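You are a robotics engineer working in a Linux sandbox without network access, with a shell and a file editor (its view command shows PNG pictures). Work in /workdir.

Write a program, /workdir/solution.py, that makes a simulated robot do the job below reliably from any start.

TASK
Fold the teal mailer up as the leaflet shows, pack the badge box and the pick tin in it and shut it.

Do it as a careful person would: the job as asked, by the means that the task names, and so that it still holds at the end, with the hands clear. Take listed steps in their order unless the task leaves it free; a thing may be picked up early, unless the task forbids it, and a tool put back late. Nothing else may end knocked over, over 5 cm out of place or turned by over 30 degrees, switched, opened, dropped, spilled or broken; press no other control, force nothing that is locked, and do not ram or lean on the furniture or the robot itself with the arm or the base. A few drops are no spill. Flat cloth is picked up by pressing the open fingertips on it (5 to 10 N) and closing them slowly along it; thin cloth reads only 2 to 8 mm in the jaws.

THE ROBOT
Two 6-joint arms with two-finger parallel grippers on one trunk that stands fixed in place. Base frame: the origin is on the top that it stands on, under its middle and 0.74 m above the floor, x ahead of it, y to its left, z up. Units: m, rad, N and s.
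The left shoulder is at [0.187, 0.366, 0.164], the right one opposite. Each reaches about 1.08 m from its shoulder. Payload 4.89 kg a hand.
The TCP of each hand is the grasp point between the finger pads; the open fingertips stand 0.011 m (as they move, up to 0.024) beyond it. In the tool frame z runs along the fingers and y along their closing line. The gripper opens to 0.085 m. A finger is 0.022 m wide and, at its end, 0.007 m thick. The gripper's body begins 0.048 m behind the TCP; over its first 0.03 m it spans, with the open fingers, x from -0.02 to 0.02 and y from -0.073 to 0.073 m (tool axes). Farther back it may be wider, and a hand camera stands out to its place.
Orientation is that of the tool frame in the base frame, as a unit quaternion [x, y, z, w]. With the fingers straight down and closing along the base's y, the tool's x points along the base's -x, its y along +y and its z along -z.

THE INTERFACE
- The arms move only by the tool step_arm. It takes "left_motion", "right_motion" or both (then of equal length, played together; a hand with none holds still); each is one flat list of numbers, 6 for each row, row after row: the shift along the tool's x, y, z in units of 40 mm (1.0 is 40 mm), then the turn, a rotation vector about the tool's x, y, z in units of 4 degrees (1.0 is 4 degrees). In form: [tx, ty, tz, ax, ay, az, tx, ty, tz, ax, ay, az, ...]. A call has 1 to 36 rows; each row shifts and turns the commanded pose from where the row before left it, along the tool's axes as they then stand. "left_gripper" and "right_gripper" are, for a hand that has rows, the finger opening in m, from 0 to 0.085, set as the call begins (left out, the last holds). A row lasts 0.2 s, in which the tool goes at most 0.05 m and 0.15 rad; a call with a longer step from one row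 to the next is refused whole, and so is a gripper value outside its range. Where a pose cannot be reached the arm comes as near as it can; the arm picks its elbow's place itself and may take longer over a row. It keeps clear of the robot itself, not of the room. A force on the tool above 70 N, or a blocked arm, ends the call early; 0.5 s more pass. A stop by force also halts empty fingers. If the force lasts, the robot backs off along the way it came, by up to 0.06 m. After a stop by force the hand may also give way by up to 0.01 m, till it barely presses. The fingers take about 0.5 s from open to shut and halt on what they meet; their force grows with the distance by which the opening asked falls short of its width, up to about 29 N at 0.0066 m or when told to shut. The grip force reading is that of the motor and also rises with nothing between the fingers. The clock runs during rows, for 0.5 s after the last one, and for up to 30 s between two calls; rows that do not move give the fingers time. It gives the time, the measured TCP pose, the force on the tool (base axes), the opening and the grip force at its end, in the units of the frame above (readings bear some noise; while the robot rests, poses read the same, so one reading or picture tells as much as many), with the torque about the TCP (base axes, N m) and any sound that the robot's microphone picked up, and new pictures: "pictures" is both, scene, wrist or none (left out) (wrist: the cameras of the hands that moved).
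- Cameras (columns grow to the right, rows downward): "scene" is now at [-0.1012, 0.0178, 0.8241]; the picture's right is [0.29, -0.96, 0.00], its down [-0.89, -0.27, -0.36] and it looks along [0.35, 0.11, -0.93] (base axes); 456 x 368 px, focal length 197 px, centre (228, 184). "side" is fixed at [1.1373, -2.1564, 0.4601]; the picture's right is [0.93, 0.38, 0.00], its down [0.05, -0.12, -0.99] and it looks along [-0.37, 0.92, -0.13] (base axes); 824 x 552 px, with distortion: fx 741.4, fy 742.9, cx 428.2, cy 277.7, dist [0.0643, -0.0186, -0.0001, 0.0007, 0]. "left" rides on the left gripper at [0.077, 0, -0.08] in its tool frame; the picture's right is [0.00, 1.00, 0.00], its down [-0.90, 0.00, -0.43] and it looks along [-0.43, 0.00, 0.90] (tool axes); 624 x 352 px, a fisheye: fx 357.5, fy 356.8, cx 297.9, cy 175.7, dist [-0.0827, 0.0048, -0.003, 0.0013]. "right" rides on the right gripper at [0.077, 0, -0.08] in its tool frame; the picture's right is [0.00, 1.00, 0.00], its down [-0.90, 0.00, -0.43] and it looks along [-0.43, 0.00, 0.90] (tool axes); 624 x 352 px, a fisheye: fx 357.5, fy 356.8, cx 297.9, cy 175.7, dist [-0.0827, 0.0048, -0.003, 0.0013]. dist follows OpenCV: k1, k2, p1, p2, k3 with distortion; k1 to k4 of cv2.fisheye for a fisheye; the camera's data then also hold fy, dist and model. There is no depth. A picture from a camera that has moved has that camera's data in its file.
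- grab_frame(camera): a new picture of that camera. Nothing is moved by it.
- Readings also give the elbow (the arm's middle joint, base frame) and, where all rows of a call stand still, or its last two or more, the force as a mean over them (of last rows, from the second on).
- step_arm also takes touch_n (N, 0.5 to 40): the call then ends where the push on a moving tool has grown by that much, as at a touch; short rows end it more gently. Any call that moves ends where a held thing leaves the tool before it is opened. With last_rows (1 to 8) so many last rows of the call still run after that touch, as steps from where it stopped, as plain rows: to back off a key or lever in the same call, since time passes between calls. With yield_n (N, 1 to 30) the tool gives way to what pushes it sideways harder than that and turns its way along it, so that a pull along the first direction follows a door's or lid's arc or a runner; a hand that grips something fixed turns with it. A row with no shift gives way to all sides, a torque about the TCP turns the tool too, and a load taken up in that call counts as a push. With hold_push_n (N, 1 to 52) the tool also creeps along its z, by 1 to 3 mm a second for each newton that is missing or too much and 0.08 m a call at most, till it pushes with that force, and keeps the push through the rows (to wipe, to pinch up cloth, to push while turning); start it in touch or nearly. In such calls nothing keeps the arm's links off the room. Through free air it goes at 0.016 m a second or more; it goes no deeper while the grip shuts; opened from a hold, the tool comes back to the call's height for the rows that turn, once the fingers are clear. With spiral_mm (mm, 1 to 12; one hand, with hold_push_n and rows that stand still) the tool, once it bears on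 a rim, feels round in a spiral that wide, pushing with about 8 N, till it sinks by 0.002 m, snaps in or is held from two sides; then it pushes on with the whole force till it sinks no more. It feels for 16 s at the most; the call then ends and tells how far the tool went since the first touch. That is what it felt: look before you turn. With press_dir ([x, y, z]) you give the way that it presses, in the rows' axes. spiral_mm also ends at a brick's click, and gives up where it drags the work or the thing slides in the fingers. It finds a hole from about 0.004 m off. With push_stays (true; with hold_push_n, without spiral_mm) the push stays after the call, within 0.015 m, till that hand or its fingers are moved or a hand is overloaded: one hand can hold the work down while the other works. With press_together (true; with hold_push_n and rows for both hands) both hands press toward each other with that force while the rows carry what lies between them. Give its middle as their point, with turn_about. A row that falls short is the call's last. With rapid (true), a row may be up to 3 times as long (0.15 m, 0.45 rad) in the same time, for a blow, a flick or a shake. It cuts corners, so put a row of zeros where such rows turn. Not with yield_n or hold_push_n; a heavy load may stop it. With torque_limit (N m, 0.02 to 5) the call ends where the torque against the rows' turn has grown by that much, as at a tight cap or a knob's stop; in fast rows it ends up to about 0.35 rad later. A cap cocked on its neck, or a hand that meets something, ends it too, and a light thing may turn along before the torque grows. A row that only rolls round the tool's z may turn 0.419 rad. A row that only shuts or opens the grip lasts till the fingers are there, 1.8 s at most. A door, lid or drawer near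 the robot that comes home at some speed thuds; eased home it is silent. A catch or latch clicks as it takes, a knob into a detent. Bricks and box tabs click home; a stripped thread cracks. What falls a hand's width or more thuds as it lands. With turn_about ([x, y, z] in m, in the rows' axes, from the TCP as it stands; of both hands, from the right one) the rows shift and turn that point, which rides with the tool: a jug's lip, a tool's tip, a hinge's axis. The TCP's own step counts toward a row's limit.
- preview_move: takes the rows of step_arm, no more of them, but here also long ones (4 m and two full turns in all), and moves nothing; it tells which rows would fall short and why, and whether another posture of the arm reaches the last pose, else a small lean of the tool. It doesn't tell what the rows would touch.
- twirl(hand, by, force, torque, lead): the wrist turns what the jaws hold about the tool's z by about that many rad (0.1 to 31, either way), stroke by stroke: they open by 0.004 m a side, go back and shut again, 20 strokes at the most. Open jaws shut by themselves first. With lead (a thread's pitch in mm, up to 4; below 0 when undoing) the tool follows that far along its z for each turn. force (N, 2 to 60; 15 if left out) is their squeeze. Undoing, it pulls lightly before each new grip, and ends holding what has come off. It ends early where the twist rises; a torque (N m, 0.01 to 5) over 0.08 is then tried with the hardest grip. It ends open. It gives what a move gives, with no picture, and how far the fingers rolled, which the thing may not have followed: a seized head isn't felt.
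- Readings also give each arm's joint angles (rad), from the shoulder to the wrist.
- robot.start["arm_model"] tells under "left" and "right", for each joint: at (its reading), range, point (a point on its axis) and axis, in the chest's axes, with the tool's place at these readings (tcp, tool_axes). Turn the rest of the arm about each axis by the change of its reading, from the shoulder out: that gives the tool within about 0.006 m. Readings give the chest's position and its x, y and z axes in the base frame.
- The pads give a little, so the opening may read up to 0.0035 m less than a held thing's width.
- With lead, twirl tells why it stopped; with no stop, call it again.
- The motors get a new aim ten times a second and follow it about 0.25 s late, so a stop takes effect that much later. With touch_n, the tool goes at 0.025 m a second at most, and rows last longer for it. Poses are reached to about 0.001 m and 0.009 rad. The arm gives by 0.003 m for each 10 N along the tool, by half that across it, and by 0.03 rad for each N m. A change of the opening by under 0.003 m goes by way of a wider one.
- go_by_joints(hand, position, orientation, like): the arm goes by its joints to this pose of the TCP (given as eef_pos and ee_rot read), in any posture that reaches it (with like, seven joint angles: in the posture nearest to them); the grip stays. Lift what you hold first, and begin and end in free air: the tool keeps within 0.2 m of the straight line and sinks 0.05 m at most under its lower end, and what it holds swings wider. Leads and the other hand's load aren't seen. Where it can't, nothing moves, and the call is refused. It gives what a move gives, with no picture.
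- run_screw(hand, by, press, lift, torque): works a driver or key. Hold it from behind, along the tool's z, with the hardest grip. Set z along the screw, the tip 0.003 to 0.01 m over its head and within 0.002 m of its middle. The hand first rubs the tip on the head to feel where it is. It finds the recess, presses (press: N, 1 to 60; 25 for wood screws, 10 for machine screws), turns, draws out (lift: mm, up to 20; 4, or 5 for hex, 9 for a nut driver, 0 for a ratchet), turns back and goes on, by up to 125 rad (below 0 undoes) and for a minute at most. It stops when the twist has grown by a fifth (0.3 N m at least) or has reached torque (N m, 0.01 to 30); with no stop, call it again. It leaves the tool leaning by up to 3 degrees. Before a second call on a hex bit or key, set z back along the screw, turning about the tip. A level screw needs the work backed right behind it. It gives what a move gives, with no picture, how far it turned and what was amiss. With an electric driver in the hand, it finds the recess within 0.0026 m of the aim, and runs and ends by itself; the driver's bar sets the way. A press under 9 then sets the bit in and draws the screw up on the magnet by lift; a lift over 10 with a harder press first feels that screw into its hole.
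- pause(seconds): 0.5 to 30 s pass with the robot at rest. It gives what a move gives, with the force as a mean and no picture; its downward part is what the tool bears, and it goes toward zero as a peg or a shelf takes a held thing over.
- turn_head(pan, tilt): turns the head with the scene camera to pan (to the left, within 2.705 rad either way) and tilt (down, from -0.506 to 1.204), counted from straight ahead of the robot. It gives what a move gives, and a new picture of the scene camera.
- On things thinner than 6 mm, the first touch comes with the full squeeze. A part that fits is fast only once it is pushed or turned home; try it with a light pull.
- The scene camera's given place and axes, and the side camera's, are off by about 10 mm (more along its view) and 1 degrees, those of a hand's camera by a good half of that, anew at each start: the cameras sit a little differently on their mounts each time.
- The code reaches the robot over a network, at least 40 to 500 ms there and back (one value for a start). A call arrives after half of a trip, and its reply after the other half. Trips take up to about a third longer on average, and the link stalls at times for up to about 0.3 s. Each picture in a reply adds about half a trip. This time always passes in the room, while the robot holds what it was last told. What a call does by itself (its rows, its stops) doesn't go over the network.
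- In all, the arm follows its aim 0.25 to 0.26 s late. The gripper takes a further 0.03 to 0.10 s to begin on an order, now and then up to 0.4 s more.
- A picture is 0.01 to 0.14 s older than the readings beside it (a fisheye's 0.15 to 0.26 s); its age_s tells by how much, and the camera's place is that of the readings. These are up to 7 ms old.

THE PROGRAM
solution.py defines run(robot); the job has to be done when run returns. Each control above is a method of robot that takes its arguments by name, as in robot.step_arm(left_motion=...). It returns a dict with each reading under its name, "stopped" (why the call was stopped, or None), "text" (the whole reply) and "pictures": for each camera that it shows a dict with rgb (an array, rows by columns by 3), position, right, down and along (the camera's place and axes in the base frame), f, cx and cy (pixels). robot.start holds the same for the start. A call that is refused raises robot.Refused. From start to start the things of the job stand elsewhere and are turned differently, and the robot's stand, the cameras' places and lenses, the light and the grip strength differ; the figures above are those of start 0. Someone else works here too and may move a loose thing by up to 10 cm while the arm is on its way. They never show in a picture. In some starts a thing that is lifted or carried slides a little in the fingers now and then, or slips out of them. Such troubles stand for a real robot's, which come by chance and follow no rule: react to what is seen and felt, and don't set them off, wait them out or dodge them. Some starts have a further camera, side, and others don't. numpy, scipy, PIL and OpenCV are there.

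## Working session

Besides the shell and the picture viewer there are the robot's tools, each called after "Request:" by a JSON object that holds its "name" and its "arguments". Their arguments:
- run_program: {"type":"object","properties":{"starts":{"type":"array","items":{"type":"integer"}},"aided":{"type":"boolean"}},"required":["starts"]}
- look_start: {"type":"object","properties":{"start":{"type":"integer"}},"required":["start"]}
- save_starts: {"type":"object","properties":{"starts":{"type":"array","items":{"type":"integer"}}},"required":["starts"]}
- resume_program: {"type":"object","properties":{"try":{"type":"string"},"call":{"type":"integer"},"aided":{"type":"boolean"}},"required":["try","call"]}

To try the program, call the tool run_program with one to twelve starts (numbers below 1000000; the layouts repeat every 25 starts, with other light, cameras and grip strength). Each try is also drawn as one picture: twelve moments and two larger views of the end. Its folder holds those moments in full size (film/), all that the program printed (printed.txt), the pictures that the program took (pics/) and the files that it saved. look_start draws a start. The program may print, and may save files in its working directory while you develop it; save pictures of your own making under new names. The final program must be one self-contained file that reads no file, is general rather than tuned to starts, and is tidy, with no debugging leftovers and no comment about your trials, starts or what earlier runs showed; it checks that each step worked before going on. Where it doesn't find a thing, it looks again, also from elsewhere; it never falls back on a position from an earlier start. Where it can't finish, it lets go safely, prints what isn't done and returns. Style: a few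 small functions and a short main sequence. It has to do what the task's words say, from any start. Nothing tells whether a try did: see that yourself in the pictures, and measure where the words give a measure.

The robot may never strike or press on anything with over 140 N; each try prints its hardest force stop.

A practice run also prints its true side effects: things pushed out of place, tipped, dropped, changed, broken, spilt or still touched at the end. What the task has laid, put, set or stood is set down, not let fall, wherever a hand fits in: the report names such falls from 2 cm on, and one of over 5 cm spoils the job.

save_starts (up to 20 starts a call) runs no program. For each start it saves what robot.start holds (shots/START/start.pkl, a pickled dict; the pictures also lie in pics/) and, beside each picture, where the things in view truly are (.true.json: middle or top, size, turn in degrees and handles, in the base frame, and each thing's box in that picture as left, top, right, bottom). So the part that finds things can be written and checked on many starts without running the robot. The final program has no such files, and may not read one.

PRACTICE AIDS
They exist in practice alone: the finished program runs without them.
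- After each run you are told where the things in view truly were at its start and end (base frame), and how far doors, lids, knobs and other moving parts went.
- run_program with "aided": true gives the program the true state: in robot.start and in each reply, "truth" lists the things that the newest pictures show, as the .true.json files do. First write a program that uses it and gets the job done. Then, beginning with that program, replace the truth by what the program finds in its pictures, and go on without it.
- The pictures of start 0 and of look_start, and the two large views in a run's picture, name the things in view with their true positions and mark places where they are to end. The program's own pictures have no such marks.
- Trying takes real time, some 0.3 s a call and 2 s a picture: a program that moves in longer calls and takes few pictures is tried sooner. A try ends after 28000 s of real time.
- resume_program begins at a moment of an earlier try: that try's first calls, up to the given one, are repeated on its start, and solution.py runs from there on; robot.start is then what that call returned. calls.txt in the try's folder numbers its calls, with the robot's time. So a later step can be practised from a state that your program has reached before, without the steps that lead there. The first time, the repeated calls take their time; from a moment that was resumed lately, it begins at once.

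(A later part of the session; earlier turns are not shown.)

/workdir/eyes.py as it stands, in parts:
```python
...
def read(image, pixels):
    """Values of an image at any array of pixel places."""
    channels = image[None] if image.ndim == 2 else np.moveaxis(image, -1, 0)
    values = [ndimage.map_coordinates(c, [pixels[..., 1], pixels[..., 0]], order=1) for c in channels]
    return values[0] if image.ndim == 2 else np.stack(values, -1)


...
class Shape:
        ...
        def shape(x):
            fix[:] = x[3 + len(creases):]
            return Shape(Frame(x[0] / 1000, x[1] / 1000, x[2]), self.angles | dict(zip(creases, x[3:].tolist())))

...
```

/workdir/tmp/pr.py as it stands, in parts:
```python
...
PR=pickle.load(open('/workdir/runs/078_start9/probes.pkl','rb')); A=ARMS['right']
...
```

```bash
cd /workdir; cat plan.py job.py
```

```text
def recipes():
    """For each step, the moves that can do it and the angles that it should leave the creases at."""
    either = lambda move: [partial(move, side=side) for side in (1, -1)]
    book = {"tuck": ([tuck_move], {"tuck": 47}),
            "back": ([back_move], {"back": 87, "lid": 3, "tuck": 12}),
            "front": (either(front_move), {"front": 87}),
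            "pack": ([partial(place_move, width=50, tilt=0, floor=3)], {}),
            "bend": (either(bend_move), {"tuck": 60}),
            "shut": (either(shut_move), {"lid": 92, "tuck": 88})}
    for side in (1, -1):
        for wall in ("front", "back"):
            ear = f"{wall} ear{mark(side)}"
            book[ear] = [partial(ear_move, wall=wall, side=side)], {ear: 86}
        book["wall" + mark(side)] = [partial(wall_move, side=side)], square(side) | {"front": 87, "back": 87}
        book["wing" + mark(side)] = [partial(wing_move, side=side)], {"wing" + mark(side): 97}
    return book


RECIPES = recipes()


def pending(angles, unpacked):
    """The steps that may come next, in the leaflet's order."""
    under = lambda least, *names: [name for name in names if angles[name] < least]
    ears = [f"{wall} ear{m}" for wall in ("back", "front") for m in "+-" if angles["outer" + m] < 40]
    return (under(28, "back") and under(25, "tuck") or under(58, "back") or under(58, "front") or under(74, *ears)
            or ["wall" + mark(side) for side in (1, -1) if not locked(angles, side)]
            or ["pack"] * bool(unpacked)
            or under(82, "lid") and (under(88, "wing+", "wing-") or ["bend"] * (angles["tuck"] < 42) or ["shut"]))


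class Planner:
    """Finds where the mailer has to lie for the next steps, and how to get it there."""

    def __init__(self, arms, table, items, frame, angles):
        self.arms, self.table, self.items, self.frame, self.angles = arms, table, items, frame, angles
        self.clutter, self.points, self.moves = table.clutter(items), surface(angles), {}
        taken = np.any([np.linalg.norm((GRID - arm.base)[..., :2], axis=-1) < 0.075 for arm in arms.values()], 0)
        taken[cells(self.clutter)] = True
        self.space = ndimage.distance_transform_edt(~taken) * CELL
        self.flat = angles["back"] < 28
        self.footing = [(x, y, 0) for x in (-80, 80) for y in (-50, 50)]

    def leeway(self, frame, lift=0.0):
        """Room around the mailer at a place; flat card passes under the head post unless it is to be lifted."""
        points = np.maximum(frame.point(self.points), [-9, -9, lift])
        post = clear_of(POST, POST_RADII, points[points[:, 2] > 0.008])
        held = [(-137, -20, 0), (137, -20, 0), (0, 150, 0)] * (self.angles["front"] < 58 and lift > 0)
        inset = self.table.inset[cells(frame.point(self.footing + held))].min()
        return min(self.space[cells(points)].min() - 0.015, post + 0.005, inset - 0.025)

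    def prospects(self, frame, need):
        """The steps that could follow one another with the mailer at a place, each with its move and room."""
        angles, done, tried = self.angles, {}, set()
        while self.leeway(frame, 0.06) >= need - 0.008:
            steps = [step for step in pending(angles, self.items and "pack" not in done) if step not in tried]
            if not steps:
                break
            makers, gives = RECIPES[steps[0]]
            key = steps[0], frozenset(done)
            self.moves[key] = self.moves.get(key) or [make(angles) for make in makers]
            tried.add(steps[0])
            for move in self.moves[key]:
                room = move.cast(self.arms, frame, self.clutter)[0]
                if room > need:
                    angles, done[steps[0]] = angles | gives, (move, room)
                    tried = {step for step in tried if not step.startswith("wall")}
                    break
        return done if angles["front"] >= 58 or not self.flat else {}

    def trip(self, goal):
        """A move that takes the mailer to a place, or None."""
        turn, least = (goal.yaw - self.frame.yaw + 180) % 360 - 180, min(0, self.leeway(self.frame) - 0.002)
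        for path in (between(self.frame, goal, by) for by in (turn, turn - 360 * np.sign(turn))):
            if min(self.leeway(place) for place in path) >= least:
                move = slide_move(self.frame, path) if self.flat else shift_move(self.frame, path, self.angles)
                if move.cast(self.arms, self.frame, self.clutter)[0] > 0.003:
                    return move
        return None

    def relocation(self, random):
        """A move that takes the mailer to where the work can go on furthest, and that place."""
        here, worth = np.r_[self.frame.origin[:2], self.frame.yaw], {}

        def weigh(place):
            steps, way = self.prospects(Frame(*place), 0.005), (place - here) / [0.1, 0.1, 60]
            if steps:
                rooms = [min(room, 0.02) for _, room in steps.values()] + [min(self.leeway(Frame(*place), 0.06), 0.02)]
                worth[tuple(place)] = len(steps) + 15 * sum(rooms) - 0.3 * np.linalg.norm(way)

        for spread in (0.6, 1, 1.5, 2):
            places = here + random.uniform(-1, 1, (6000, 3)) * np.minimum(spread * np.array([0.14, 0.14, 120]), 180)
            for place in itertools.islice((p for p in places if self.leeway(Frame(*p), 0.06) > 0), 160):
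                weigh(place)
            for size in np.repeat([1, 0.6, 0.3], 20) if worth else []:
                best = sorted(worth, key=worth.get)[-3:]
                weigh(best[random.integers(len(best))] + size * random.normal(0, [0.025, 0.025, 10]))
            for place in sorted(worth, key=worth.get, reverse=True)[:60]:
                move = self.trip(Frame(*place))
                if move:
                    return move, Frame(*place)
                del worth[place]
        raise Stuck("there is no place for the mailer where the arms can work on it")

    def transfer(self, name, floor, random):
        """A hand and its moves to take an item into the box, or first to a spot from which that can be done."""
        width, place = ITEMS[name][1], self.items[name]
        clutter = self.table.clutter({other: frame for other, frame in self.items.items() if other != name})
        things = np.vstack([clutter, self.frame.point(self.points)])
        room = lambda move, frame, hand: move.cast(self.arms, frame, clutter if move is into else things, [hand])[0]
        upright, into = pick_move(width, 0), place_move(self.angles, width, 0, floor)
        packers = [hand for hand in HANDS if room(into, self.frame, hand) > 0]
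        for hand in packers:
            if room(upright, place, hand) > 0.003:
                return hand, upright, into, self.frame
        spots = GRID[(self.space > 0.08) & (self.table.inset > 0.08)]
        spots = [Frame(*p[:2], random.uniform(0, 180)) for p in random.choice(spots, 400)]
        spots = [spot for spot in spots if np.linalg.norm(things - spot.origin, axis=1).min() > 0.09]
        spots.sort(key=lambda spot: np.linalg.norm(spot.origin - place.origin))
        for need, tilt, hand in itertools.product((0.008, 0), (0, 20, -20, 35, -35, 50, -50), HANDS):
            pick, put = pick_move(width, tilt), place_move({}, width, tilt, 0)
            for spot in spots if room(pick, place, hand) > need else ():
                if room(put, spot, hand) > 0.01 and any(room(upright, spot, packer) > 0.015 for packer in packers):
                    return hand, pick, put, spot
        raise Stuck(f"no hand can bring the {name} to the box")
OWN_LINKS = [i for i in range(len(LINK_RADII)) if i not in (7, 8, 12)]
SURVEY = [((0.58, 0.25), 180), ((0.22, 0.12), 30), ((0.22, 0.45), 0), ((0.50, 0.55), 120), ((0.05, 0.20), -20)]
TRIES = {"slide": 14, "pack": 10}


class Lookout(Rig):
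    """The robot, and what its hand cameras have shown of the mailer and of the things around it."""

    def __init__(self, robot):
        super().__init__(robot)
        self.fix, self.table, self.shape, self.items = np.zeros(12), None, None, {}

    def obstacles(self, but=None):
        """Points on the mailer and on everything else, but for one item."""
        clutter = self.table.clutter({name: frame for name, frame in self.items.items() if name != but})
        return np.vstack([clutter, self.shape.frame.point(surface(self.shape.angles))])

    def view(self, hand):
        links = np.vstack([self.links(hand)[OWN_LINKS], self.links(opposite(hand)), POST])
        radii, fix = np.r_[LINK_RADII[OWN_LINKS], LINK_RADII, POST_RADII], self.fix.reshape(2, 6)[HANDS.index(hand)]
        return View(self.robot.grab_frame(camera=hand)["pictures"][hand], fix, links, radii)

    def views(self, hands=HANDS):
        self.pause(0.5)
        return [self.view(hand) for hand in hands]

    def vantage(self, hand, others, target, azimuth, lean, distance):
        """The clear viewpoint nearest to a wanted one: how far off it is, its pose, and the arm's links there."""
        arm, offs = self.arms[hand], np.array(list(itertools.product(range(-180, 180, 15), (0, -15, 15, -30), (0, 0.09))))
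        poses = [viewpoint(target, azimuth + a, lean + b, distance + c) for a, b, c in offs]
        q = np.nan_to_num(arm.joints(*map(np.array, zip(*poses))))
        cost = abs(offs) @ [1, 1.2, 200] + 25 * q[:, 0] + 5e3 * np.maximum(0.028 - self.room(hand, q, OPEN, others), 0)
        return cost.min(), poses[cost.argmin()], capsules(arm, q[cost.argmin()], OPEN)

    def watch(self, *wishes):
        """Pictures by both hands, from as near to two wanted viewpoints as they can get."""
        def choice(first, second, one, two):
            cost, pose, links = self.vantage(first, self.drawn_up(second), *one)
            more, other, _ = self.vantage(second, links, *two)
            return cost + more, {first: (pose, OPEN), second: (other, OPEN)}

        choices = [choice(*hands, *order) for hands in (HANDS, HANDS[::-1]) for order in (wishes, wishes[::-1])]
        self.arrange(min(choices, key=lambda choice: choice[0])[1])
        return self.views()

    def watch_from(self, azimuths, target, lean, distance):
        self.things = self.obstacles()
        return self.watch(*((target, azimuth, lean, distance) for azimuth in azimuths))

    def glance(self, hand):
        """Pictures all round a raised wrist, taken without swinging the shoulder into what is not yet seen."""
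        arm, views = self.arms[hand], []
        q = arm.joints(*self.aim[hand])
        for wrist, roll in ((65, np.degrees(q[5])), (50, np.copysign(145, q[5])), (50, -np.copysign(145, q[5]))):
            goal = np.r_[q[0], np.radians([0, 65, wrist, 90, roll])]
            if self.travel(hand, np.linspace(q, goal, 120), posed(arm, goal), OPEN):
                raise Stuck(f"the {hand} arm cannot be raised")
            q, views = goal, views + self.views([hand])
        return views

    def survey(self):
        """Find the table, the leaflet, the flat blank and the items."""
        seen = {hand: self.glance(hand) for hand in HANDS}
        tall, above = Table(*seen.values()).tall, GRID[::5, ::5].reshape(-1, 3) + 0.27 * UP
        away = np.all([np.hypot(*(above - arm.base).T[:2]) > 0.34 for arm in self.arms.values()], 0)
        self.things = np.vstack([tall, above[away]])
        self.fence(tall)
        for number, ((x, y), azimuth) in enumerate(SURVEY):
            views = self.watch(*((np.array([x, side * y, 0]), side * azimuth, -3, 0.62) for side in (1, -1)))
            seen = {hand: seen[hand] + [view] for hand, view in zip(HANDS, views)}
            if number and self.take_stock(seen):
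                return
        raise Stuck("the mailer and the two items were not all found")

    def take_stock(self, seen):
        self.table, views = Table(*seen.values()), sum(seen.values(), [])
        guess = Frame(*self.table.tealest[:2], 0), dict.fromkeys(CREASES, 0)
        self.shape = Shape(*guess).sought(views, np.arange(-0.12, 0.121, 0.015), np.arange(0, 360, 8)).refined(views)
        for name in ITEMS:
            places = (item_in(view, name, self.table, np.array([0.3, 0, 0]), 0.8) for view in views[::-1])
            place = next(filter(None, places), None)
            self.items |= {name: place} if place else {}
        self.table.forget(self.items.values())
        self.fence(self.table.tall)
        return len(self.items) == len(ITEMS) and sum(self.shape.matches(view, 8)[3].sum() for view in views) > 300

    def calibrate(self):
        """Learn how the cameras sit on the hands, from the flat blank seen from all sides."""
        for _ in range(3):
            views = []
            for azimuth, lean in ((45, -10), (135, 15), (90, -10), (0, 15)):
                target = self.shape.frame.point((0, 50, 0)) + 0.08 * heading(X, azimuth + np.copysign(75, lean), Y)
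                views += self.watch_from((azimuth, azimuth + 180), target, lean, 0.45)
            self.shape = self.shape.sought(views[-2:], np.arange(-0.12, 0.121, 0.012), np.arange(-40, 41, 5))
            self.shape = self.shape.refined(views).refined(views, fix=self.fix)
            if all(self.shape.shows_in([view], 0.8) for view in views):
                return
        raise Stuck("the blank could not be measured")

    def look(self, expected=None, changed=()):
        """Measure how the mailer lies and is folded, given how it should by now and which creases were worked."""
        guesses, views, seen = [self.shape] + [expected] * bool(expected), [], False
        self.shape = guesses[-1]
        for lean, turn, distance in ((15, 0, 0.42), (5, 50, 0.48), (20, -50, 0.42)):
            frame, angles = self.shape.frame, self.shape.angles
            target = frame.point((surface(angles).mean(0) + surface(angles, changed or PANELS).mean(0)) / 2)
            views = views * seen + self.watch_from(frame.yaw + turn - np.array([140, 40]), target, lean, distance)
            seen = self.measure(views, guesses, changed)
            if seen and all(self.shape.evidence(views, name) > 4 for name in changed if not name.startswith("top")):
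                break
        if not seen:
            raise Stuck("the mailer could not be measured")
        self.items |= {name: place for name, last in self.items.items() for view in views
                       if (place := item_in(view, name, self.table, last.origin, 0.18))}

    def measure(self, views, guesses, changed):
        for moved in (False, True):
            if moved:
                guesses = [guess.sought(views, np.arange(-0.132, 0.133, 0.012), np.arange(-40, 41, 5)) for guess in guesses]
            shape = max((guess.fitted(views, changed) for guess in guesses), key=lambda shape: shape.score(views))
            if shape.shows_in(views, 0.7):
                self.shape = shape
                return True
        return False

    def search(self, name, centre):
        """Where an item lies near a point, looked for from straight above; or None."""
        for azimuth, distance, radius in ((90, 0.42, 0.2), (0, 0.55, 0.35), (45, 0.65, 0.7)):
            for view in self.watch_from((azimuth, azimuth + 180), centre * [1, 1, 0], -15, distance):
                place = item_in(view, name, self.table, centre, radius)
                if place:
                    return place
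        return None


class Job(Lookout):
    """Folds, packs and shuts the mailer, step by step from what the cameras show."""

    def __init__(self, robot):
        super().__init__(robot)
        self.done, self.packed, self.tabs = [], [], {1: 0, -1: 0}

    def play(self, hand, stroke, frame):
        how, way = dict(stroke.how), stroke.way(frame)
        settle, feel, dwell, carry, relative = (how.pop(key, False) for key in ("settle", "feel", "dwell", "carry", "relative"))
        if relative:
            self.aim[hand] = way[0]
        if "press_dir" in how:
            how["press_dir"] = (how["press_dir"] @ stroke.poses[0][1]).tolist()
        for _ in range(4):
            why = self.follow(hand, way, stroke.gap, **how)
            if carry or "held thing" not in (why or ""):
                break
            way = way[np.argmin([np.linalg.norm(p - self.aim[hand][0]) for p, _ in way]):]
        if feel is not None and feel != bool(why):
            raise Stuck(f"the {hand} hand stopped: {why}" if why else f"the {hand} hand felt nothing")
        if relative and np.linalg.norm(self.pose(hand)[0] - way[-1][0]) > 0.015:
            raise Stuck(f"the {hand} hand slid off the card")
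        if settle:
            self.settle(hand)
        if dwell:
            self.pause(dwell)

    def hover(self, goals):
        self.arrange(goals)
        for hand in goals:
            self.settle(hand)

    def steady(self, views):
        return self.shape.stays_in(views)

    def perform(self, move):
        """Carry out a move on the mailer, with the other hand holding it down or waiting aside."""
        frame, self.things = self.shape.frame, self.obstacles()
        _, hand, plan, pose = move.cast(self.arms, frame, self.table.clutter(self.items))
        other, hold = opposite(hand), move.holds and hold_strokes(*pose)
        self.hover({hand: plan[0].start(frame), other: hold[0].start(frame) if hold else (pose, self.gap[other])})
        if not self.steady(self.views([hand, other] if hold else [hand])):
            raise Stuck("the mailer has been moved")
        for stroke in hold or ():
            self.play(other, stroke, frame)
        for stroke in plan:
            self.play(hand, stroke, frame)
        if hold:
            self.follow(other, hold[0].way(frame)[:1], step=0.03)
            self.aim[other] = self.pose(other)

    def recover(self, why):
        """Set down what is carried, let go and lift both hands clear."""
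        print("Breaking off:", why)
        if self.laden and self.last[self.laden + "_finger_gap"] > 0.044:
            p, R = self.aim[self.laden]
            self.follow(self.laden, [(p * [1, 1, 0] + 0.018 * UP, R)], touch_n=5)
        self.laden = None
        for hand in sorted(HANDS, key=lambda hand: np.linalg.norm(self.force(hand)) > 30):
            self.aim[hand] = p, R = self.pose(hand)
            if self.last[hand + "_finger_gap"] > self.gap[hand] + 0.0012:
                self.wait(hand, 3, min(self.last[hand + "_finger_gap"] + 0.016, OPEN))
            if p[2] < 0.3:
                self.follow(hand, [(p + UP * np.clip(0.16 - p[2], 0.03, 0.09), R)], step=0.015)

    def reach_for(self, name, move, hand):
        """Hover over an item until it lies where the hand expects it. Returns the strokes that pick it up."""
        for _ in range(4):
            place, self.things = self.items[name], self.obstacles(name)
            plan = move.cast(self.arms, place, self.things, [hand])[2]
            if plan is None:
                break
            self.hover({hand: plan[0].start(place)})
            seen = item_in(*self.views([hand]), name, self.table, place.origin, 0.1) or self.search(name, place.origin)
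            if seen is None:
                break
            self.items[name] = Frame(*seen.origin[:2], place.yaw + (seen.yaw - place.yaw + 90) % 180 - 90)
            if np.linalg.norm(self.aim[hand][0] - plan[0].start(self.items[name])[0][0]) < 0.02:
                return plan
        raise Stuck(f"the {name} is not where the hand can pick it up")

    def holds(self, hand, name):
        return abs(self.last[hand + "_finger_gap"] - ITEMS[name][1] / 1000) < 0.005

    def carry(self, name, hand, pick, put, goal):
        """Pick an item up and set it down at a goal."""
        for stroke in self.reach_for(name, pick, hand):
            self.laden = hand if "carry" in stroke.how else None
            self.play(hand, stroke, self.items[name])
        plan = put.cast(self.arms, goal, self.table.tall, [hand])[2]
        if self.holds(hand, name):
            self.hover({hand: plan[0].start(goal)})
        if not self.holds(hand, name):
            raise Stuck(f"the {name} has slipped out of the fingers")
        for stroke in plan:
            self.play(hand, stroke, goal)
        self.laden = None

    def pack(self, planner):
        """Take the next item toward the box, and see where it then lies."""
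        name, floor = min(self.items), 3 + sum(ITEMS[name][2] for name in self.packed)
        hand, pick, put, goal = planner.transfer(name, floor, self.random)
        try:
            self.carry(name, hand, pick, put, goal)
            place = item_in(*self.views([hand]), name, self.table, goal.origin, 0.1, floor * (goal is planner.frame))
        except Stuck as why:
            place = self.recover(why)
        self.items[name] = place or self.search(name, self.aim[hand][0])
        if self.items[name] is None:
            del self.items[name]
            raise Stuck(f"the {name} cannot be found")
        self.look()
        if (abs(self.shape.frame.local(self.items[name].origin)[:2]) < [50, 32]).all():
            self.packed.append(name)
            del self.items[name]

    def work(self, move, goal, gives):
        """Carry out a move that should take the mailer to a goal or fold it, and see what came of it."""
        clicks = self.clicks
        try:
            self.perform(move)
        except Stuck as why:
            self.recover(why)
        for side in (1, -1):
            if "top" + mark(side) in gives:
                self.tabs[side] += self.clicks - clicks
                if self.tabs[side] < 2:
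                    gives = {name + mark(side): angle for name, angle in zip(WALL, (86, 41, 66))}
        angles = self.shape.angles | gives
        self.look(Shape(goal, angles), [name for name in gives if name in loose(angles)])

    def advance(self):
        """Do the next step, or slide the mailer to where it can be done. Returns which it was."""
        frame = self.shape.frame
        planner = Planner(self.arms, self.table, self.items, frame, self.shape.angles)
        step, (move, _) = next(iter(planner.prospects(frame, 0.0015).items()), ("slide", (None, 0)))
        if step == "slide":
            self.work(*planner.relocation(self.random), {})
        elif step == "pack":
            self.pack(planner)
        else:
            self.work(move, frame, RECIPES[step][1])
        return step

    def run(self):
        try:
            self.survey()
            self.calibrate()
            while pending(self.shape.angles, self.items):
                if self.done and self.done.count(self.done[-1]) >= TRIES.get(self.done[-1], 5):
                    raise Stuck(f"the step '{self.done[-1]}' does not succeed")
                self.done.append(self.advance())
            print("The mailer is folded, packed and shut.")
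        except (Stuck, self.robot.Refused) as why:
            self.recover(why)
            print("Not done:", ", ".join(pending(self.shape.angles, self.items)) if self.shape else "all", "and what follows.")
```

```bash
cd /workdir; cat dev.py lab.py mock.py rp.py vt.py ed.py tmp/pr.py
```

```text
exec(open('/workdir/lab.py').read())
import os,re,glob,traceback
TN={'front wall':'front','back wall':'back','lid':'lid','tuck flap':'tuck'}
for _w,_m in(('left','-'),('right','+')):
    for _a,_b in(('front ear','front ear'),('back ear','back ear'),('outer wall','outer'),('wall top','top'),('inner wall','inner'),('lid wing','wing')): TN[f'{_w} {_a}']=_b+_m
SH={n:{'front':'F','back':'B','front ear':'eF','back ear':'eB','outer':'o','top':'t','inner':'i','wing':'w'}.get(n.rstrip('+-'),n.rstrip('+-'))+n[len(n.rstrip('+-')):] for n in CREASES}
def angles(T): return {TN[t['name'][12:]]:t['now'] for t in T if 'moves' in t and t['name'][12:] in TN}
def thing(T,n): return next((t for t in T if t['name']==n),None)
def fit_truth(T):
    A=[];B=[];ys=[]; PIV={'front':(0,-52.5),'back':(0,52.5),'outer-':(-83,0),'outer+':(83,0)}
    for t in {t['name']:t for t in T}.values():
        n=TN.get(t['name'][12:]) if 'moves' in t else None
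        if t['name']=='teal mailer': A.append((0,0));B.append(t['centre'][:2]); ys.append((t['yaw'],0.7))
        elif n in PIV: A.append(PIV[n]);B.append(t['pivot'][:2])
        if n in('outer+','outer-'): ys.append((np.degrees(np.arctan2(t['axis'][1],t['axis'][0]))+(90 if n=='outer+' else -90),1.5))
    if not ys: return None
    A=np.array(A)/1000;B=np.array(B); a=A-A.mean(0); q=B-B.mean(0)
    if len(A)>2: ys.append((np.degrees(np.arctan2((a[:,0]*q[:,1]-a[:,1]*q[:,0]).sum(),(a*q).sum())),1.))
    yaw=np.degrees(np.angle(sum(w*np.exp(1j*np.radians(y)) for y,w in ys)))
    return Frame(*(B.mean(0)-turned(UP,yaw)[:2,:2]@A.mean(0)),yaw)
def ang(A): return ' '.join(f'{SH[k]}={A[k]:.0f}' for k in CREASES if abs(A.get(k,0))>2.5 and A[k]!=90)+''.join(f' L{mark(s)}' for s in(1,-1) if A.get('top'+mark(s))==90)
def errs(sh,T,tol=3):
    f=fit_truth(T); A=angles(T)
    if f is None: return ''
    return 'err'+fv(np.r_[f.local(sh.frame.origin)[:2],(sh.frame.yaw-f.yaw+180)%360-180],1)+''.join(f' {SH[k]}{sh.angles[k]:.0f}/{v:.0f}' for k,v in A.items() if abs(v-sh.angles[k])>(tol if k in loose(sh.angles) else 12))
def pack_shape(s): return s and (xyy(s.frame),dict(s.angles))
def unpack_shape(p): return p and Shape(Frame(*p[0]),dict(p[1]))
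def unpack_views(L): return [View(dict(v['pic'],rgb=cv2.imdecode(v['png'],1)),v['fix'],v['links'],v['radii']) for v in L]
_View=View
class View(_View):
    def __init__(s,picture,fix,links,radii): _View.__init__(s,picture,fix,links,radii); s.args=links,radii
class Spy:
    def __init__(s,r,n=0): s.r=r; s.n=n; s.truth=[]; s.log=open('log.txt','a',buffering=1); s.start=r.start; s.Refused=r.Refused; s.t=0
    def __getattr__(s,name):
        f=getattr(s.r,name)
        def g(**k):
            s.n+=1; r=f(**k); s.truth=r.get('truth') or []; s.t=r.get('time_s',s.t)
            m=re.search('heard:.*',r['text'])
            if m: print('   ',m.group(0)[:80],file=s.log); re.search('thud|crack',m.group(0)) and print('SOUND',m.group(0)[:60])
            if r.get('stopped') and 'as was asked' not in r['stopped']: print('    stopped:',r['stopped'][:150],file=s.log)
            return r
        return g
class D(Job):
    TRUTH=False; STOP=None; k=0; prev={}; line=''
    def say(s,*a): print(*a,file=s.robot.log)
    def note(s,*a): s.line+=' '+' '.join(map(str,a)); s.say(*a)
    def flush(s): print(s.line.strip(),flush=True); s.line=''
    def view(s,hand):
        v=Job.view(s,hand); v.truth=s.robot.truth; v.hand=hand; s.recent.append(v); return v
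    def dump(s,tag,views=None,**k):
        views=s.recent if views is None else views; s.k+=1
        pickle.dump(dict(views=[dict(pic={a:b for a,b in v.picture.items() if a!='rgb'},png=cv2.imencode('.png',v.picture['rgb'])[1],fix=v.fix.copy(),links=v.args[0],radii=v.args[1],hand=v.hand) for v in views],truth=sum((v.truth for v in views),[]),shape=pack_shape(s.shape),**k),open(f'v{s.robot.n:04d}_{s.k:02d}{tag}.pkl','wb')); s.recent=[]
    def survey(s):
        try: Job.survey(s)
        finally:
            T=sum((v.truth for v in s.recent),[]); n=len(s.recent); s.dump('survey')
            if s.table: s.note('survey',n,ff(s.shape.frame),errs(s.shape,T),'leaflet',s.table.leaflet and ff(s.table.leaflet),*[k[:5]+ff(f) for k,f in s.items.items()],'pan',*[fv(np.degrees(a.range[0])) for a in s.arms.values()])
    def calibrate(s):
        try: Job.calibrate(s)
        finally:
            V=s.recent[-8:]; s.note('| cal',len(s.recent),errs(s.shape,sum((v.truth for v in V),[])),fv([100*s.shape.agreement([v]).mean() for v in V])); s.say(fv(s.fix,2)); s.dump('calib'); s.flush()
    def measure(s,views,guesses,changed):
        t=time.process_time(); ok=Job.measure(s,views,guesses,changed); T=sum((v.truth for v in views),[])
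        s.note('->' if ok else 'NOFIT',f'{100*s.shape.agreement(views).mean():.0f}%',fv([s.shape.evidence(views,c) for c in changed]),errs(s.shape,T)); s.say(f'  fit {time.process_time()-t:.1f}s true',ang(angles(T)))
        s.dump('look',views[-2:],earlier=len(views)-2,guesses=[pack_shape(g) for g in guesses],changed=list(changed))
        if s.TRUTH and fit_truth(T):
            A=s.shape.angles|{k:float(v)+1e-3 for k,v in angles(T).items()}
            for d in(1,-1):
                if s.tabs[d]>=2 and A['outer'+mark(d)]>80: A|=square(d)
            s.shape=Shape(fit_truth(T),A); return True
        return ok
    def steady(s,views):
        ok=Job.steady(s,views); T=sum((v.truth for v in views),[]); s.dump('hover',views,ok=ok)
        if not ok: s.note('MOVED?',errs(s.shape,T))
        return ok or s.TRUTH
    def perform(s,move):
        c=move.cast(s.arms,s.shape.frame,s.table.clutter(s.items)); s.plan=c[2] or []
        s.note(c[1] and c[1][0]+f'{c[0]*1000:.0f}'); s.say('  plan',c[2] and move.plans.index(c[2]),move.holds and c[3] and (fv(c[3][0]),fv(c[3][1][:,0],1),fv(-c[3][1][:2,2],2))); Job.perform(s,move)
    def play(s,h,st,frame):
        try: Job.play(s,h,st,frame)
        finally:
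            r=s.last; T=s.robot.truth; A=angles(T); ch={k:v for k,v in A.items() if abs(v-s.prev.get(k,0))>1.9}; s.prev=s.prev|ch; p,R=s.pose(h); m=thing(T,'teal mailer')
            mv=np.r_[s.shape.frame.local(np.array(m['centre']))[:2],(m['yaw']-s.shape.frame.yaw+180)%360-180,m['tilt']] if m else np.zeros(4)
            s.say(' ',s.robot.n,s.plan.index(st) if st in s.plan else '-',h[0]+'!'*bool(r.get('stopped')),fv(frame.local(p+R[:,2]*reach(r[h+'_finger_gap']))),f"g{r[h+'_finger_gap']*1000:.0f}",'F'+fv(frame.R.T@s.force(h)),' '.join(f'{SH[k]}={v:.0f}' for k,v in sorted(ch.items())),'M'+fv(mv) if abs(mv).max()>1.5 else '')
    def recover(s,why):
        s.note(f'[{str(why)[:110]}]')
        import contextlib
        with contextlib.redirect_stdout(None): Job.recover(s,why)
    def carry(s,name,hand,pick,put,goal):
        s.plan=[]; s.note(name[:5],hand[0],ff(s.items[name]),'to','box' if goal is s.shape.frame else ff(goal)); Job.carry(s,name,hand,pick,put,goal)
    def pack(s,planner):
        s.recent=[]; views=s.recent
        try: Job.pack(s,planner)
        finally:
            s.dump('pack',views); s.note('packed',len(s.packed),*[n[:5]+fv(np.r_[s.shape.frame.local(np.array(t['centre'])),(t['yaw']-s.shape.frame.yaw+90)%180-90,t.get('tilt',0)]) for n in ITEMS if (t:=thing(sum((v.truth for v in views[::-1]),[]),n))])
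    def save(s):
        t=dict(s.table.__dict__); t['leaflet']=None
        pickle.dump(dict(table=t,fix=s.fix,shape=pack_shape(s.shape),items={k:xyy(f) for k,f in s.items.items()},range={h:a.range for h,a in s.arms.items()},model=s.model,**{k:getattr(s,k) for k in KEEP}),open(f'state{s.robot.n:04d}.pkl','wb'))
    def load(s,d):
        s.table=Table.__new__(Table); s.table.__dict__.update(d['table']); s.fix[:]=d['fix']; s.shape=unpack_shape(d['shape']); s.items={k:Frame(*v) for k,v in d['items'].items()}
        for h,a in s.arms.items(): a.range=d['range'][h]
        for k in KEEP: k in d and setattr(s,k,d[k])
    def advance(s):
        s.save(); n=s.robot.n; s.say('=== call',n); t=time.process_time(); s.recent=[]; step='?'
        if s.STOP and s.STOP(s): raise SystemExit
        try: step=Job.advance(s); return step
        finally: s.line=f"{n} {SH.get(step,step)}"+s.line+(' '+ff(s.shape.frame) if step=='slide' else ' '+ang({k:s.shape.angles[k] for k in RECIPES[step][1]}) if step in RECIPES else ''); s.say(f'  now {ff(s.shape.frame)} {ang(s.shape.angles)} t={s.robot.t:.0f} cpu={time.process_time()-t:.0f}'); s.flush()
KEEP=('packed','tabs','gap','aim','last','clicks','done')
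def dev_run(robot,resume=None,**opts):
    t0=time.time(); d=None; n=0
    if resume: n=resume[1]; d=pickle.load(open(glob.glob(f'/workdir/runs/{resume[0]}/state{n:04d}.pkl')[0],'rb'))
    spy=Spy(robot,n)
    if d: spy.start=d['last']|{'arm_model':d['model']}
    j=D(spy); j.model=spy.start['arm_model']; j.recent=[]; j.__dict__.update(opts)
    if d: j.load(d); j.survey=j.calibrate=lambda:None
    try: j.run()
    except SystemExit: pass
    except Exception: j.flush(); print(traceback.format_exc()[-900:])
    j.line and j.flush(); print('real',round(time.time()-t0),'sim',round(spy.t),'calls',spy.n)
import itertools, cv2, time, pickle
from scipy import ndimage
from functools import partial
for _f in('kin','rig','model','moves','eyes','table','plan','job'): exec(compile(open(f'/workdir/{_f}.py').read(),_f+'.py','exec'))
np.set_printoptions(precision=3,suppress=True,linewidth=200)
_st=pickle.load(open('/workdir/shots/4/start.pkl','rb'))
ARMS={h:Arm(_st['arm_model'][h],np.array(_st['chest position'])) for h in HANDS}
FLAT=dict.fromkeys(CREASES,0)
def fv(v,k=0): return '('+' '.join(f'{x:.{k}f}' for x in v)+')'
def xyy(f): return (*f.origin[:2],f.yaw)
def ff(f): return f'({f.origin[0]:.3f} {f.origin[1]:.3f} {(f.yaw+180)%360-180:.0f})'
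def why(move,frame,plans=None):
    for h in HANDS:
        for i,(p,R,gap) in enumerate(move.keys):
            if plans and i not in plans: continue
            A=ARMS[h]; q=A.joints(frame.point(p*1000),frame.R@R); L=capsules(A,q,gap); card=move.standing
            lim=np.minimum(q-A.range[:,0],A.range[:,1]-q); low=(L[...,2].min(-1)-LINK_RADII)[:,BULKY].min(-1); cd=clear_of(L[:,3:8],LINK_RADII[3:8],frame.point(card[card[:,2]>70]))
            print(h,i,'nan',np.isnan(q).any(1).sum(),'lim',np.degrees(np.nanmin(lim,0)).round(),'jump',np.degrees(np.nanmax(abs(np.diff(q,axis=0)))).round(),'post %.0f own %.0f low %.0f@%d card %.0f'%(1000*np.nanmin(apart(L[:,2:],LINK_RADII[2:],POST,POST_RADII)),1000*np.nanmin(apart(L[:,6:],LINK_RADII[6:],L[:,:3],LINK_RADII[:3])),1000*np.nanmin(low),np.nanargmin(low),1000*np.nanmin(cd)))
EARS=FLAT|{'front':75,'back':75,'lid':3,'tuck':12}|{w+' ear'+m:86 for w in('front','back') for m in'+-'}
def pairs(move,frame,top=3):
    out=[]
    for h in HANDS:
        o=ARMS[opposite(h)]; p,R=move.holds.tcp(); qo=o.joints(frame.point(p*1000),frame.R@R); Lo=capsules(o,qo,0); fo=freedom(o,qo,Lo)
        for i,(p,R,gap) in enumerate(move.keys):
            A=ARMS[h]; q=A.joints(frame.point(p*1000),frame.R@R); L=capsules(A,q,gap)
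            if freedom(A,q,L).min()<0: continue
            for j in np.flatnonzero(fo>0):
                d=apart(L[:,2:],LINK_RADII[2:],Lo[j,2:],LINK_RADII[2:]); k=d.argmin()
                c=min(((apart(L[k,a:a+1],LINK_RADII[a:a+1],Lo[j,b:b+1],LINK_RADII[b:b+1]),a,b) for a in range(2,13) for b in range(2,13)))
                out.append((round(1000*d.min()),h,i,'key',k,fv(p[k]*1000),'caps',c[1:],'hold',fv(move.holds.poses[j][0]),fv(move.holds.poses[j][1][:,0],1),fv(-move.holds.poses[j][1][:2,2],2),round(1000*fo[j])))
    for o in sorted(out,reverse=True)[:top]: print(*o)
# kinematic stand-in for the robot and perfect eyes, to test planning offline:  python mock.py 0 1 2 ...
exec(open('/workdir/lab.py').read())
import copy,sys,traceback,contextlib
LAY=pickle.load(open('/workdir/tmp/layouts.pkl','rb'))
class Mock:
    class Refused(Exception): pass
    def __init__(s,n=4):
        s.start=pickle.load(open(f'/workdir/shots/{n}/start.pkl','rb')); s.r=dict(s.start); s.t=0
    def pause(s,seconds): s.t+=seconds; return s.r
    def step_arm(s,**k):
        r=dict(s.r); r['stopped']=None; r['text']='heard: click, click' if k.get('hold_push_n')==35 else ''
        for h in HANDS:
            if h+'_motion' not in k: continue
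            p=np.array(r[h+'_eef_pos']); R=Rotation.from_quat(r[h+'_ee_rot']).as_matrix()
            rows=np.reshape(k[h+'_motion'],(-1,6))
            for row in rows: p=p+R@row[:3]*0.04; R=R@Rotation.from_rotvec(row[3:]*np.radians(4)).as_matrix()
            r[h+'_eef_pos']=p; r[h+'_ee_rot']=Rotation.from_matrix(R).as_quat(); r[h+'_finger_gap']=k[h+'_gripper']; r[h+'_force']=[0,0,0]
            s.t+=0.2*len(rows)+0.6
        if k.get('touch_n')==3: r['stopped']='touch'
        s.r=r; return r
EDGE=[.37,.39,.47,.32,.49,.36,.41,.36,.49,.32,.31,.74,.35,.39,.43,.37,.39,.33,.75,0,0,.44,.41,.36,.33]
def fake_table(n):
    t=Table.__new__(Table); L={11:(.55,-.146,-96),18:(.563,-.179,-83)}.get(n,(EDGE[n]-0.68,0,90))
    t.inset=np.maximum(0,np.min([GRID[...,0]-EDGE[n]+0.8,EDGE[n]-0.01-GRID[...,0],0.6-abs(GRID[...,1]-L[1])],0))
    if n in(19,20): t.inset,L=pickle.load(open(f'/workdir/tmp/table{n}.pkl','rb'))
    t.leaflet=Frame(*L); t.tall=t.leaflet.point(tent(13,15)); t.covered=np.zeros(GRID.shape[:2],bool); return t
def item_in(view,name,table,centre,radius,floor=0): return view.items.get(name)
Shape.stays_in=lambda s,v:True; Shape.evidence=lambda s,v,n:99
class J(Job):
    def survey(s):
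        T=LAY[s.n][1]; s.table=fake_table(s.n); fr=lambda t:Frame(*t['centre'][:2],t['yaw'])
        s.shape=Shape(fr(T['teal mailer']),dict(FLAT)); s.items={k:fr(T[k]) for k in ITEMS}; s.fence(s.table.tall)
    def calibrate(s):
        for azimuth, lean in ((45, -15), (135, 10), (90, -15), (0, 10))*s.looks:
            s.watch_from((azimuth, azimuth + 180),s.shape.frame.point((0, 50, 0)) + 0.08 * heading(X, azimuth + 6 * lean, Y), lean, 0.45)
    def view(s,h): return s
    def watch(s,*a): return Job.watch(s,*a) if s.looks else [s]
    def arrange(s,goals):
        t=time.process_time()
        try: Job.arrange(s,goals)
        except Stuck: s.log.append('@'+traceback.extract_stack()[-3].name); c=copy.copy(s); c.__dict__={k:v for k,v in s.__dict__.items() if not callable(v)}; pickle.dump((c,goals),open(f'/workdir/tmp/stuck{s.n}.pkl','wb')); raise
        t=time.process_time()-t
        if t>5: s.log.append(f'[route {t:.0f}s]')
    def measure(s,views,guesses,changed):
        g=guesses[-1]; d=s.random.normal(0,1,3)*([0.004,0.004,1] if g.frame is not guesses[0].frame else [0.002,0.002,0.7]); A=dict(g.angles)
        if any('ear' in c for c in changed): A[changed[0].split()[0]]=75
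        s.shape=Shape(Frame(*(np.array(xyy(g.frame))+d)),A); return True
    def holds(s,h,n): return True
    def carry(s,name,hand,pick,put,goal):
        Job.carry(s,name,hand,pick,put,goal); s.items[name]=goal; s.log.append(f'{name[:5]}:{hand[0]}'+('' if goal is s.shape.frame else ff(goal)))
    def recover(s,why):
        s.log.append(f'[STUCK {why}]')
        if sum('STUCK' in l for l in s.log)>1: raise Stuck('twice')
        with contextlib.redirect_stdout(None): Job.recover(s,'')
    def perform(s,move):
        c=move.cast(s.arms,s.shape.frame,s.table.clutter(s.items)); s.log.append(f'{c[1][0]}{c[0]*1000:.0f}'); Job.perform(s,move)
def one(n,looks=1,seed=0):
    j=J(Mock(n)); j.n=n; j.log=[]; j.looks=looks; j.random=np.random.default_rng(seed); t0=time.process_time(); done=[]
    try:
        j.survey(); j.log.append(ff(j.shape.frame)); j.calibrate()
        while pending(j.shape.angles,j.items) and len(done)<30:
            t=time.process_time(); done.append(j.advance()); t=time.process_time()-t
            j.log.append((done[-1].replace('front ear','eF').replace('back ear','eB') if done[-1]!='slide' else 'SLIDE'+ff(j.shape.frame))+(f'<{t:.0f}s>' if t>12 else '')+',')
        end='OK' if len(done)<30 else 'LOOP'
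    except Stuck as e: end=f'FAIL {e} pending {pending(j.shape.angles,j.items)}'
    except Exception: end=traceback.format_exc()[-600:]
    print(n,end,f'slides {done.count("slide")} robot {j.robot.t:.0f} cpu {time.process_time()-t0:.0f} |',' '.join(j.log),flush=True); return j
if __name__=='__main__' and len(sys.argv)>1:
    for n in sys.argv[2:]: one(int(n),int(sys.argv[1]))
# replay a saved state on the kinematic mock
import sys; _a=sys.argv; sys.argv=sys.argv[:1]
exec(open('/workdir/dev.py').read()); _m=open('/workdir/mock.py').read(); exec(_m[_m.index('class Mock'):_m.index('EDGE=')])
def state(run,n):
    d=pickle.load(open(f'/workdir/runs/{run}/state{n:04d}.pkl','rb')); m=Mock(); m.start=d['last']|{'arm_model':d['model']}; m.r=dict(m.start)
    j=Job(m); D.load(j,d); return j
def tell(j,h,pose,gap,others=None):
    q=j.arms[h].joints(*pose)[None]; L=capsules(j.arms[h],q,gap)
    print(' ',h,pose[0],np.degrees(q[0]).round(),'free %.0f post %.0f own %.0f'%tuple(1000*v[0] for v in (freedom(j.arms[h],q,L),apart(L[:,2:],LINK_RADII[2:],POST,POST_RADII),apart(L[:,6:],LINK_RADII[6:],L[:,:3],LINK_RADII[:3]))),'things',fv([min(999,1000*clear_of(L[0,i:i+1],LINK_RADII[i:i+1],j.things)) for i in range(2,13)]),'' if others is None else 'other %.0f'%(1000*apart(L[0,2:],LINK_RADII[2:],others,LINK_RADII)))
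exec(open('/workdir/dev.py').read())
def load(f):
    d=pickle.load(open(f,'rb')); d['V']=unpack_views(d['views']); d['S']=unpack_shape(d['shape']); return d
def draw(v,sh,k=1):
    im=(v.picture['rgb']*(0.55+0.45*v.open[...,None])).astype(np.uint8); im=cv2.resize(im,None,fx=k,fy=k)
    if sh is not None:
        n,px,out=sh.outline(v); c=sh.matches(v,1.5)[3]
        for p,q in zip(px,c): cv2.circle(im,tuple(np.int32((p+0.5)*k).tolist()),1,(255,255,0) if q>0.5 else (255,0,0),-1)
    return im
def sheet(ims,cols=2,f='/workdir/tmp/s.png'):
    ims=ims+[0*ims[0]]*(-len(ims)%cols); cv2.imwrite(f,np.vstack([np.hstack(ims[i:i+cols]) for i in range(0,len(ims),cols)])[...,::-1])
if __name__=='__main__':
    import sys
    if len(sys.argv)>1:
        D_=[load(g) for f in sys.argv[1:] for g in sorted(glob.glob(f))]
        sheet([draw(v,d['S']) for d in D_ for v in d['V']])
def sub(f,*pairs):
    s=open(f).read()
    for a,b in zip(pairs[::2],pairs[1::2]):
        assert s.count(a)==1,(f,a,s.count(a))
        s=s.replace(a,b)
    open(f,'w').write(s)
exec(open('/workdir/lab.py').read())
import re,collections
PR=pickle.load(open('/workdir/runs/078_start9/probes.pkl','rb')); A=ARMS['right']
for p in PR:
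    m=re.search(r'\(row (\d+): ([^;]*);',p['text']); p['row']=int(m.group(1))-1 if m else None; p['why']=m.group(2) if m else p['text'][:40]
```

```bash
cd /workdir; cat solution.py; export OMP_NUM_THREADS=1 OPENBLAS_NUM_THREADS=1; python -c "
exec(open('tmp/pr.py').read())
print(len(PR), collections.Counter((p['kind'],p['why']) for p in PR))
print({k:(np.shape(v) if k!='text' else v) for k,v in PR[0].items()})
"
```

```text
exec(open('/workdir/dev.py').read())
def rows_of(start,way):
    p,R=start; out=[]
    for q,Q in way: out+=np.r_[R.T@(q-p)/0.04,Rotation.from_matrix(R.T@Q).as_rotvec()/np.radians(4)].tolist(); p,R=q,Q
    return out
def run(robot):
    j=Job(robot); A=j.arms['right']; rng=np.random.default_rng(1); out=[]; t0=time.time()
    def clear(Q,gap,Lo):
        L=capsules(A,Q,gap); return np.array([apart(L[:,6:],LINK_RADII[6:],L[:,:3],LINK_RADII[:3]),apart(L[:,2:],LINK_RADII[2:],POST,POST_RADII),apart(L[:,2:],LINK_RADII[2:],Lo,LINK_RADII)])
    def sample(n):
        P=rng.uniform([-0.1,-0.6,0.02],[0.6,0.35,0.4],(n,3)); P[:,2]=np.where(rng.random(n)<0.6,rng.uniform(0.02,0.15,n),P[:,2])
        R=np.array([attitude(heading(X,rng.uniform(0,360),Y),heading(X,rng.uniform(0,360),Y)*rng.uniform(0,48)) for _ in range(n)]); Q=A.joints(P,R)
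        return Q[((Q>A.range[:,0]+0.1)&(Q<A.range[:,1]-0.05)).all(1)&(np.sin(Q[:,4])>0.4)]
    j.things=np.zeros((0,3))
    lefts=[None,None,(np.array([0.3,0.0,0.14]),attitude(X)),(np.array([0.33,-0.1,0.13]),attitude(Y,-30*Y)),(np.array([0.28,0.05,0.12]),attitude(-Y,25*X+15*Y)),(np.array([0.37,-0.17,0.33]),attitude(-X,10*Y))]
    for k,lp in enumerate(lefts):
        gap=(0.0,0.085)[k%2]
        j.arrange({'right':(posed(A,np.radians([-20,0,75,75,90,0])),gap),'left':(lp or posed(j.arms['left'],waiting(j.arms['left'])[0]),gap)})
        q0=A.joints(*j.aim['right']); Lo=j.links('left'); Q=sample(6000); C=clear(Q,gap,Lo); n=0
        for kind in ((0,1) if lp is None else (2,)):
            bad=Q[(C[kind]<0)&(C[kind]>-0.03)&(np.delete(C,kind,0).min(0)>0.05)]; m=0
            for qb in bad:
                S=qb+rng.normal(0,1,(150,6))*[0.2,0.15,0.2,0.2,0.15,0.3]; c=clear(S,gap,Lo).min(0); ok=(c>0.075)&((S>A.range[:,0]+0.1)&(S<A.range[:,1]-0.05)).all(1)&(A.chain(S)[0][:,-1,2]>0.02)
                if not ok.any(): continue
                qs=S[ok][np.linalg.norm((S[ok]-qb)*JOINT_PACE,axis=1).argmin()]; W=np.vstack([np.linspace(q0,qs,13)[1:],np.linspace(qs,qb,23)[1:]])
                if clear(W[:12],gap,Lo).min()<0.06: continue
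                try: r=robot.preview_move(right_motion=rows_of(j.aim['right'],[posed(A,q) for q in W]))
                except robot.Refused as e: continue
                out.append(dict(kind=kind,gap=gap,W=W,ql=j.arms['left'].joints(*j.aim['left']),text=r['text'])); m+=1
                if m>=(70,50,50)[kind]: break
        pickle.dump(out,open('probes.pkl','wb')); print(k,len(out),round(time.time()-t0))
423 Counter({(2, 'the arm would meet the other arm'): 146, (0, "the arm would meet the robot's body"): 123, (1, 'every row is in reach'): 83, (2, 'every row is in reach'): 54, (1, "the arm would meet the robot's body"): 16, (1, 'the arm would meet the other arm'): 1})
{'kind': (), 'gap': (), 'W': (34, 6), 'ql': (6,), 'text': "right hand would fall short: row 21, 22, 23, 24, 25, 26, 27, 28, 29, 30, 31, 32, 33, 34 (row 21: the arm would meet the robot's body; short by 0.006 m and 0.017 rad; no clear posture reaches the last pose from here; it does with the tool turned by [-0.244, -0.07, 0.052] rad about the base axes)", 'row': (), 'why': ()}
```

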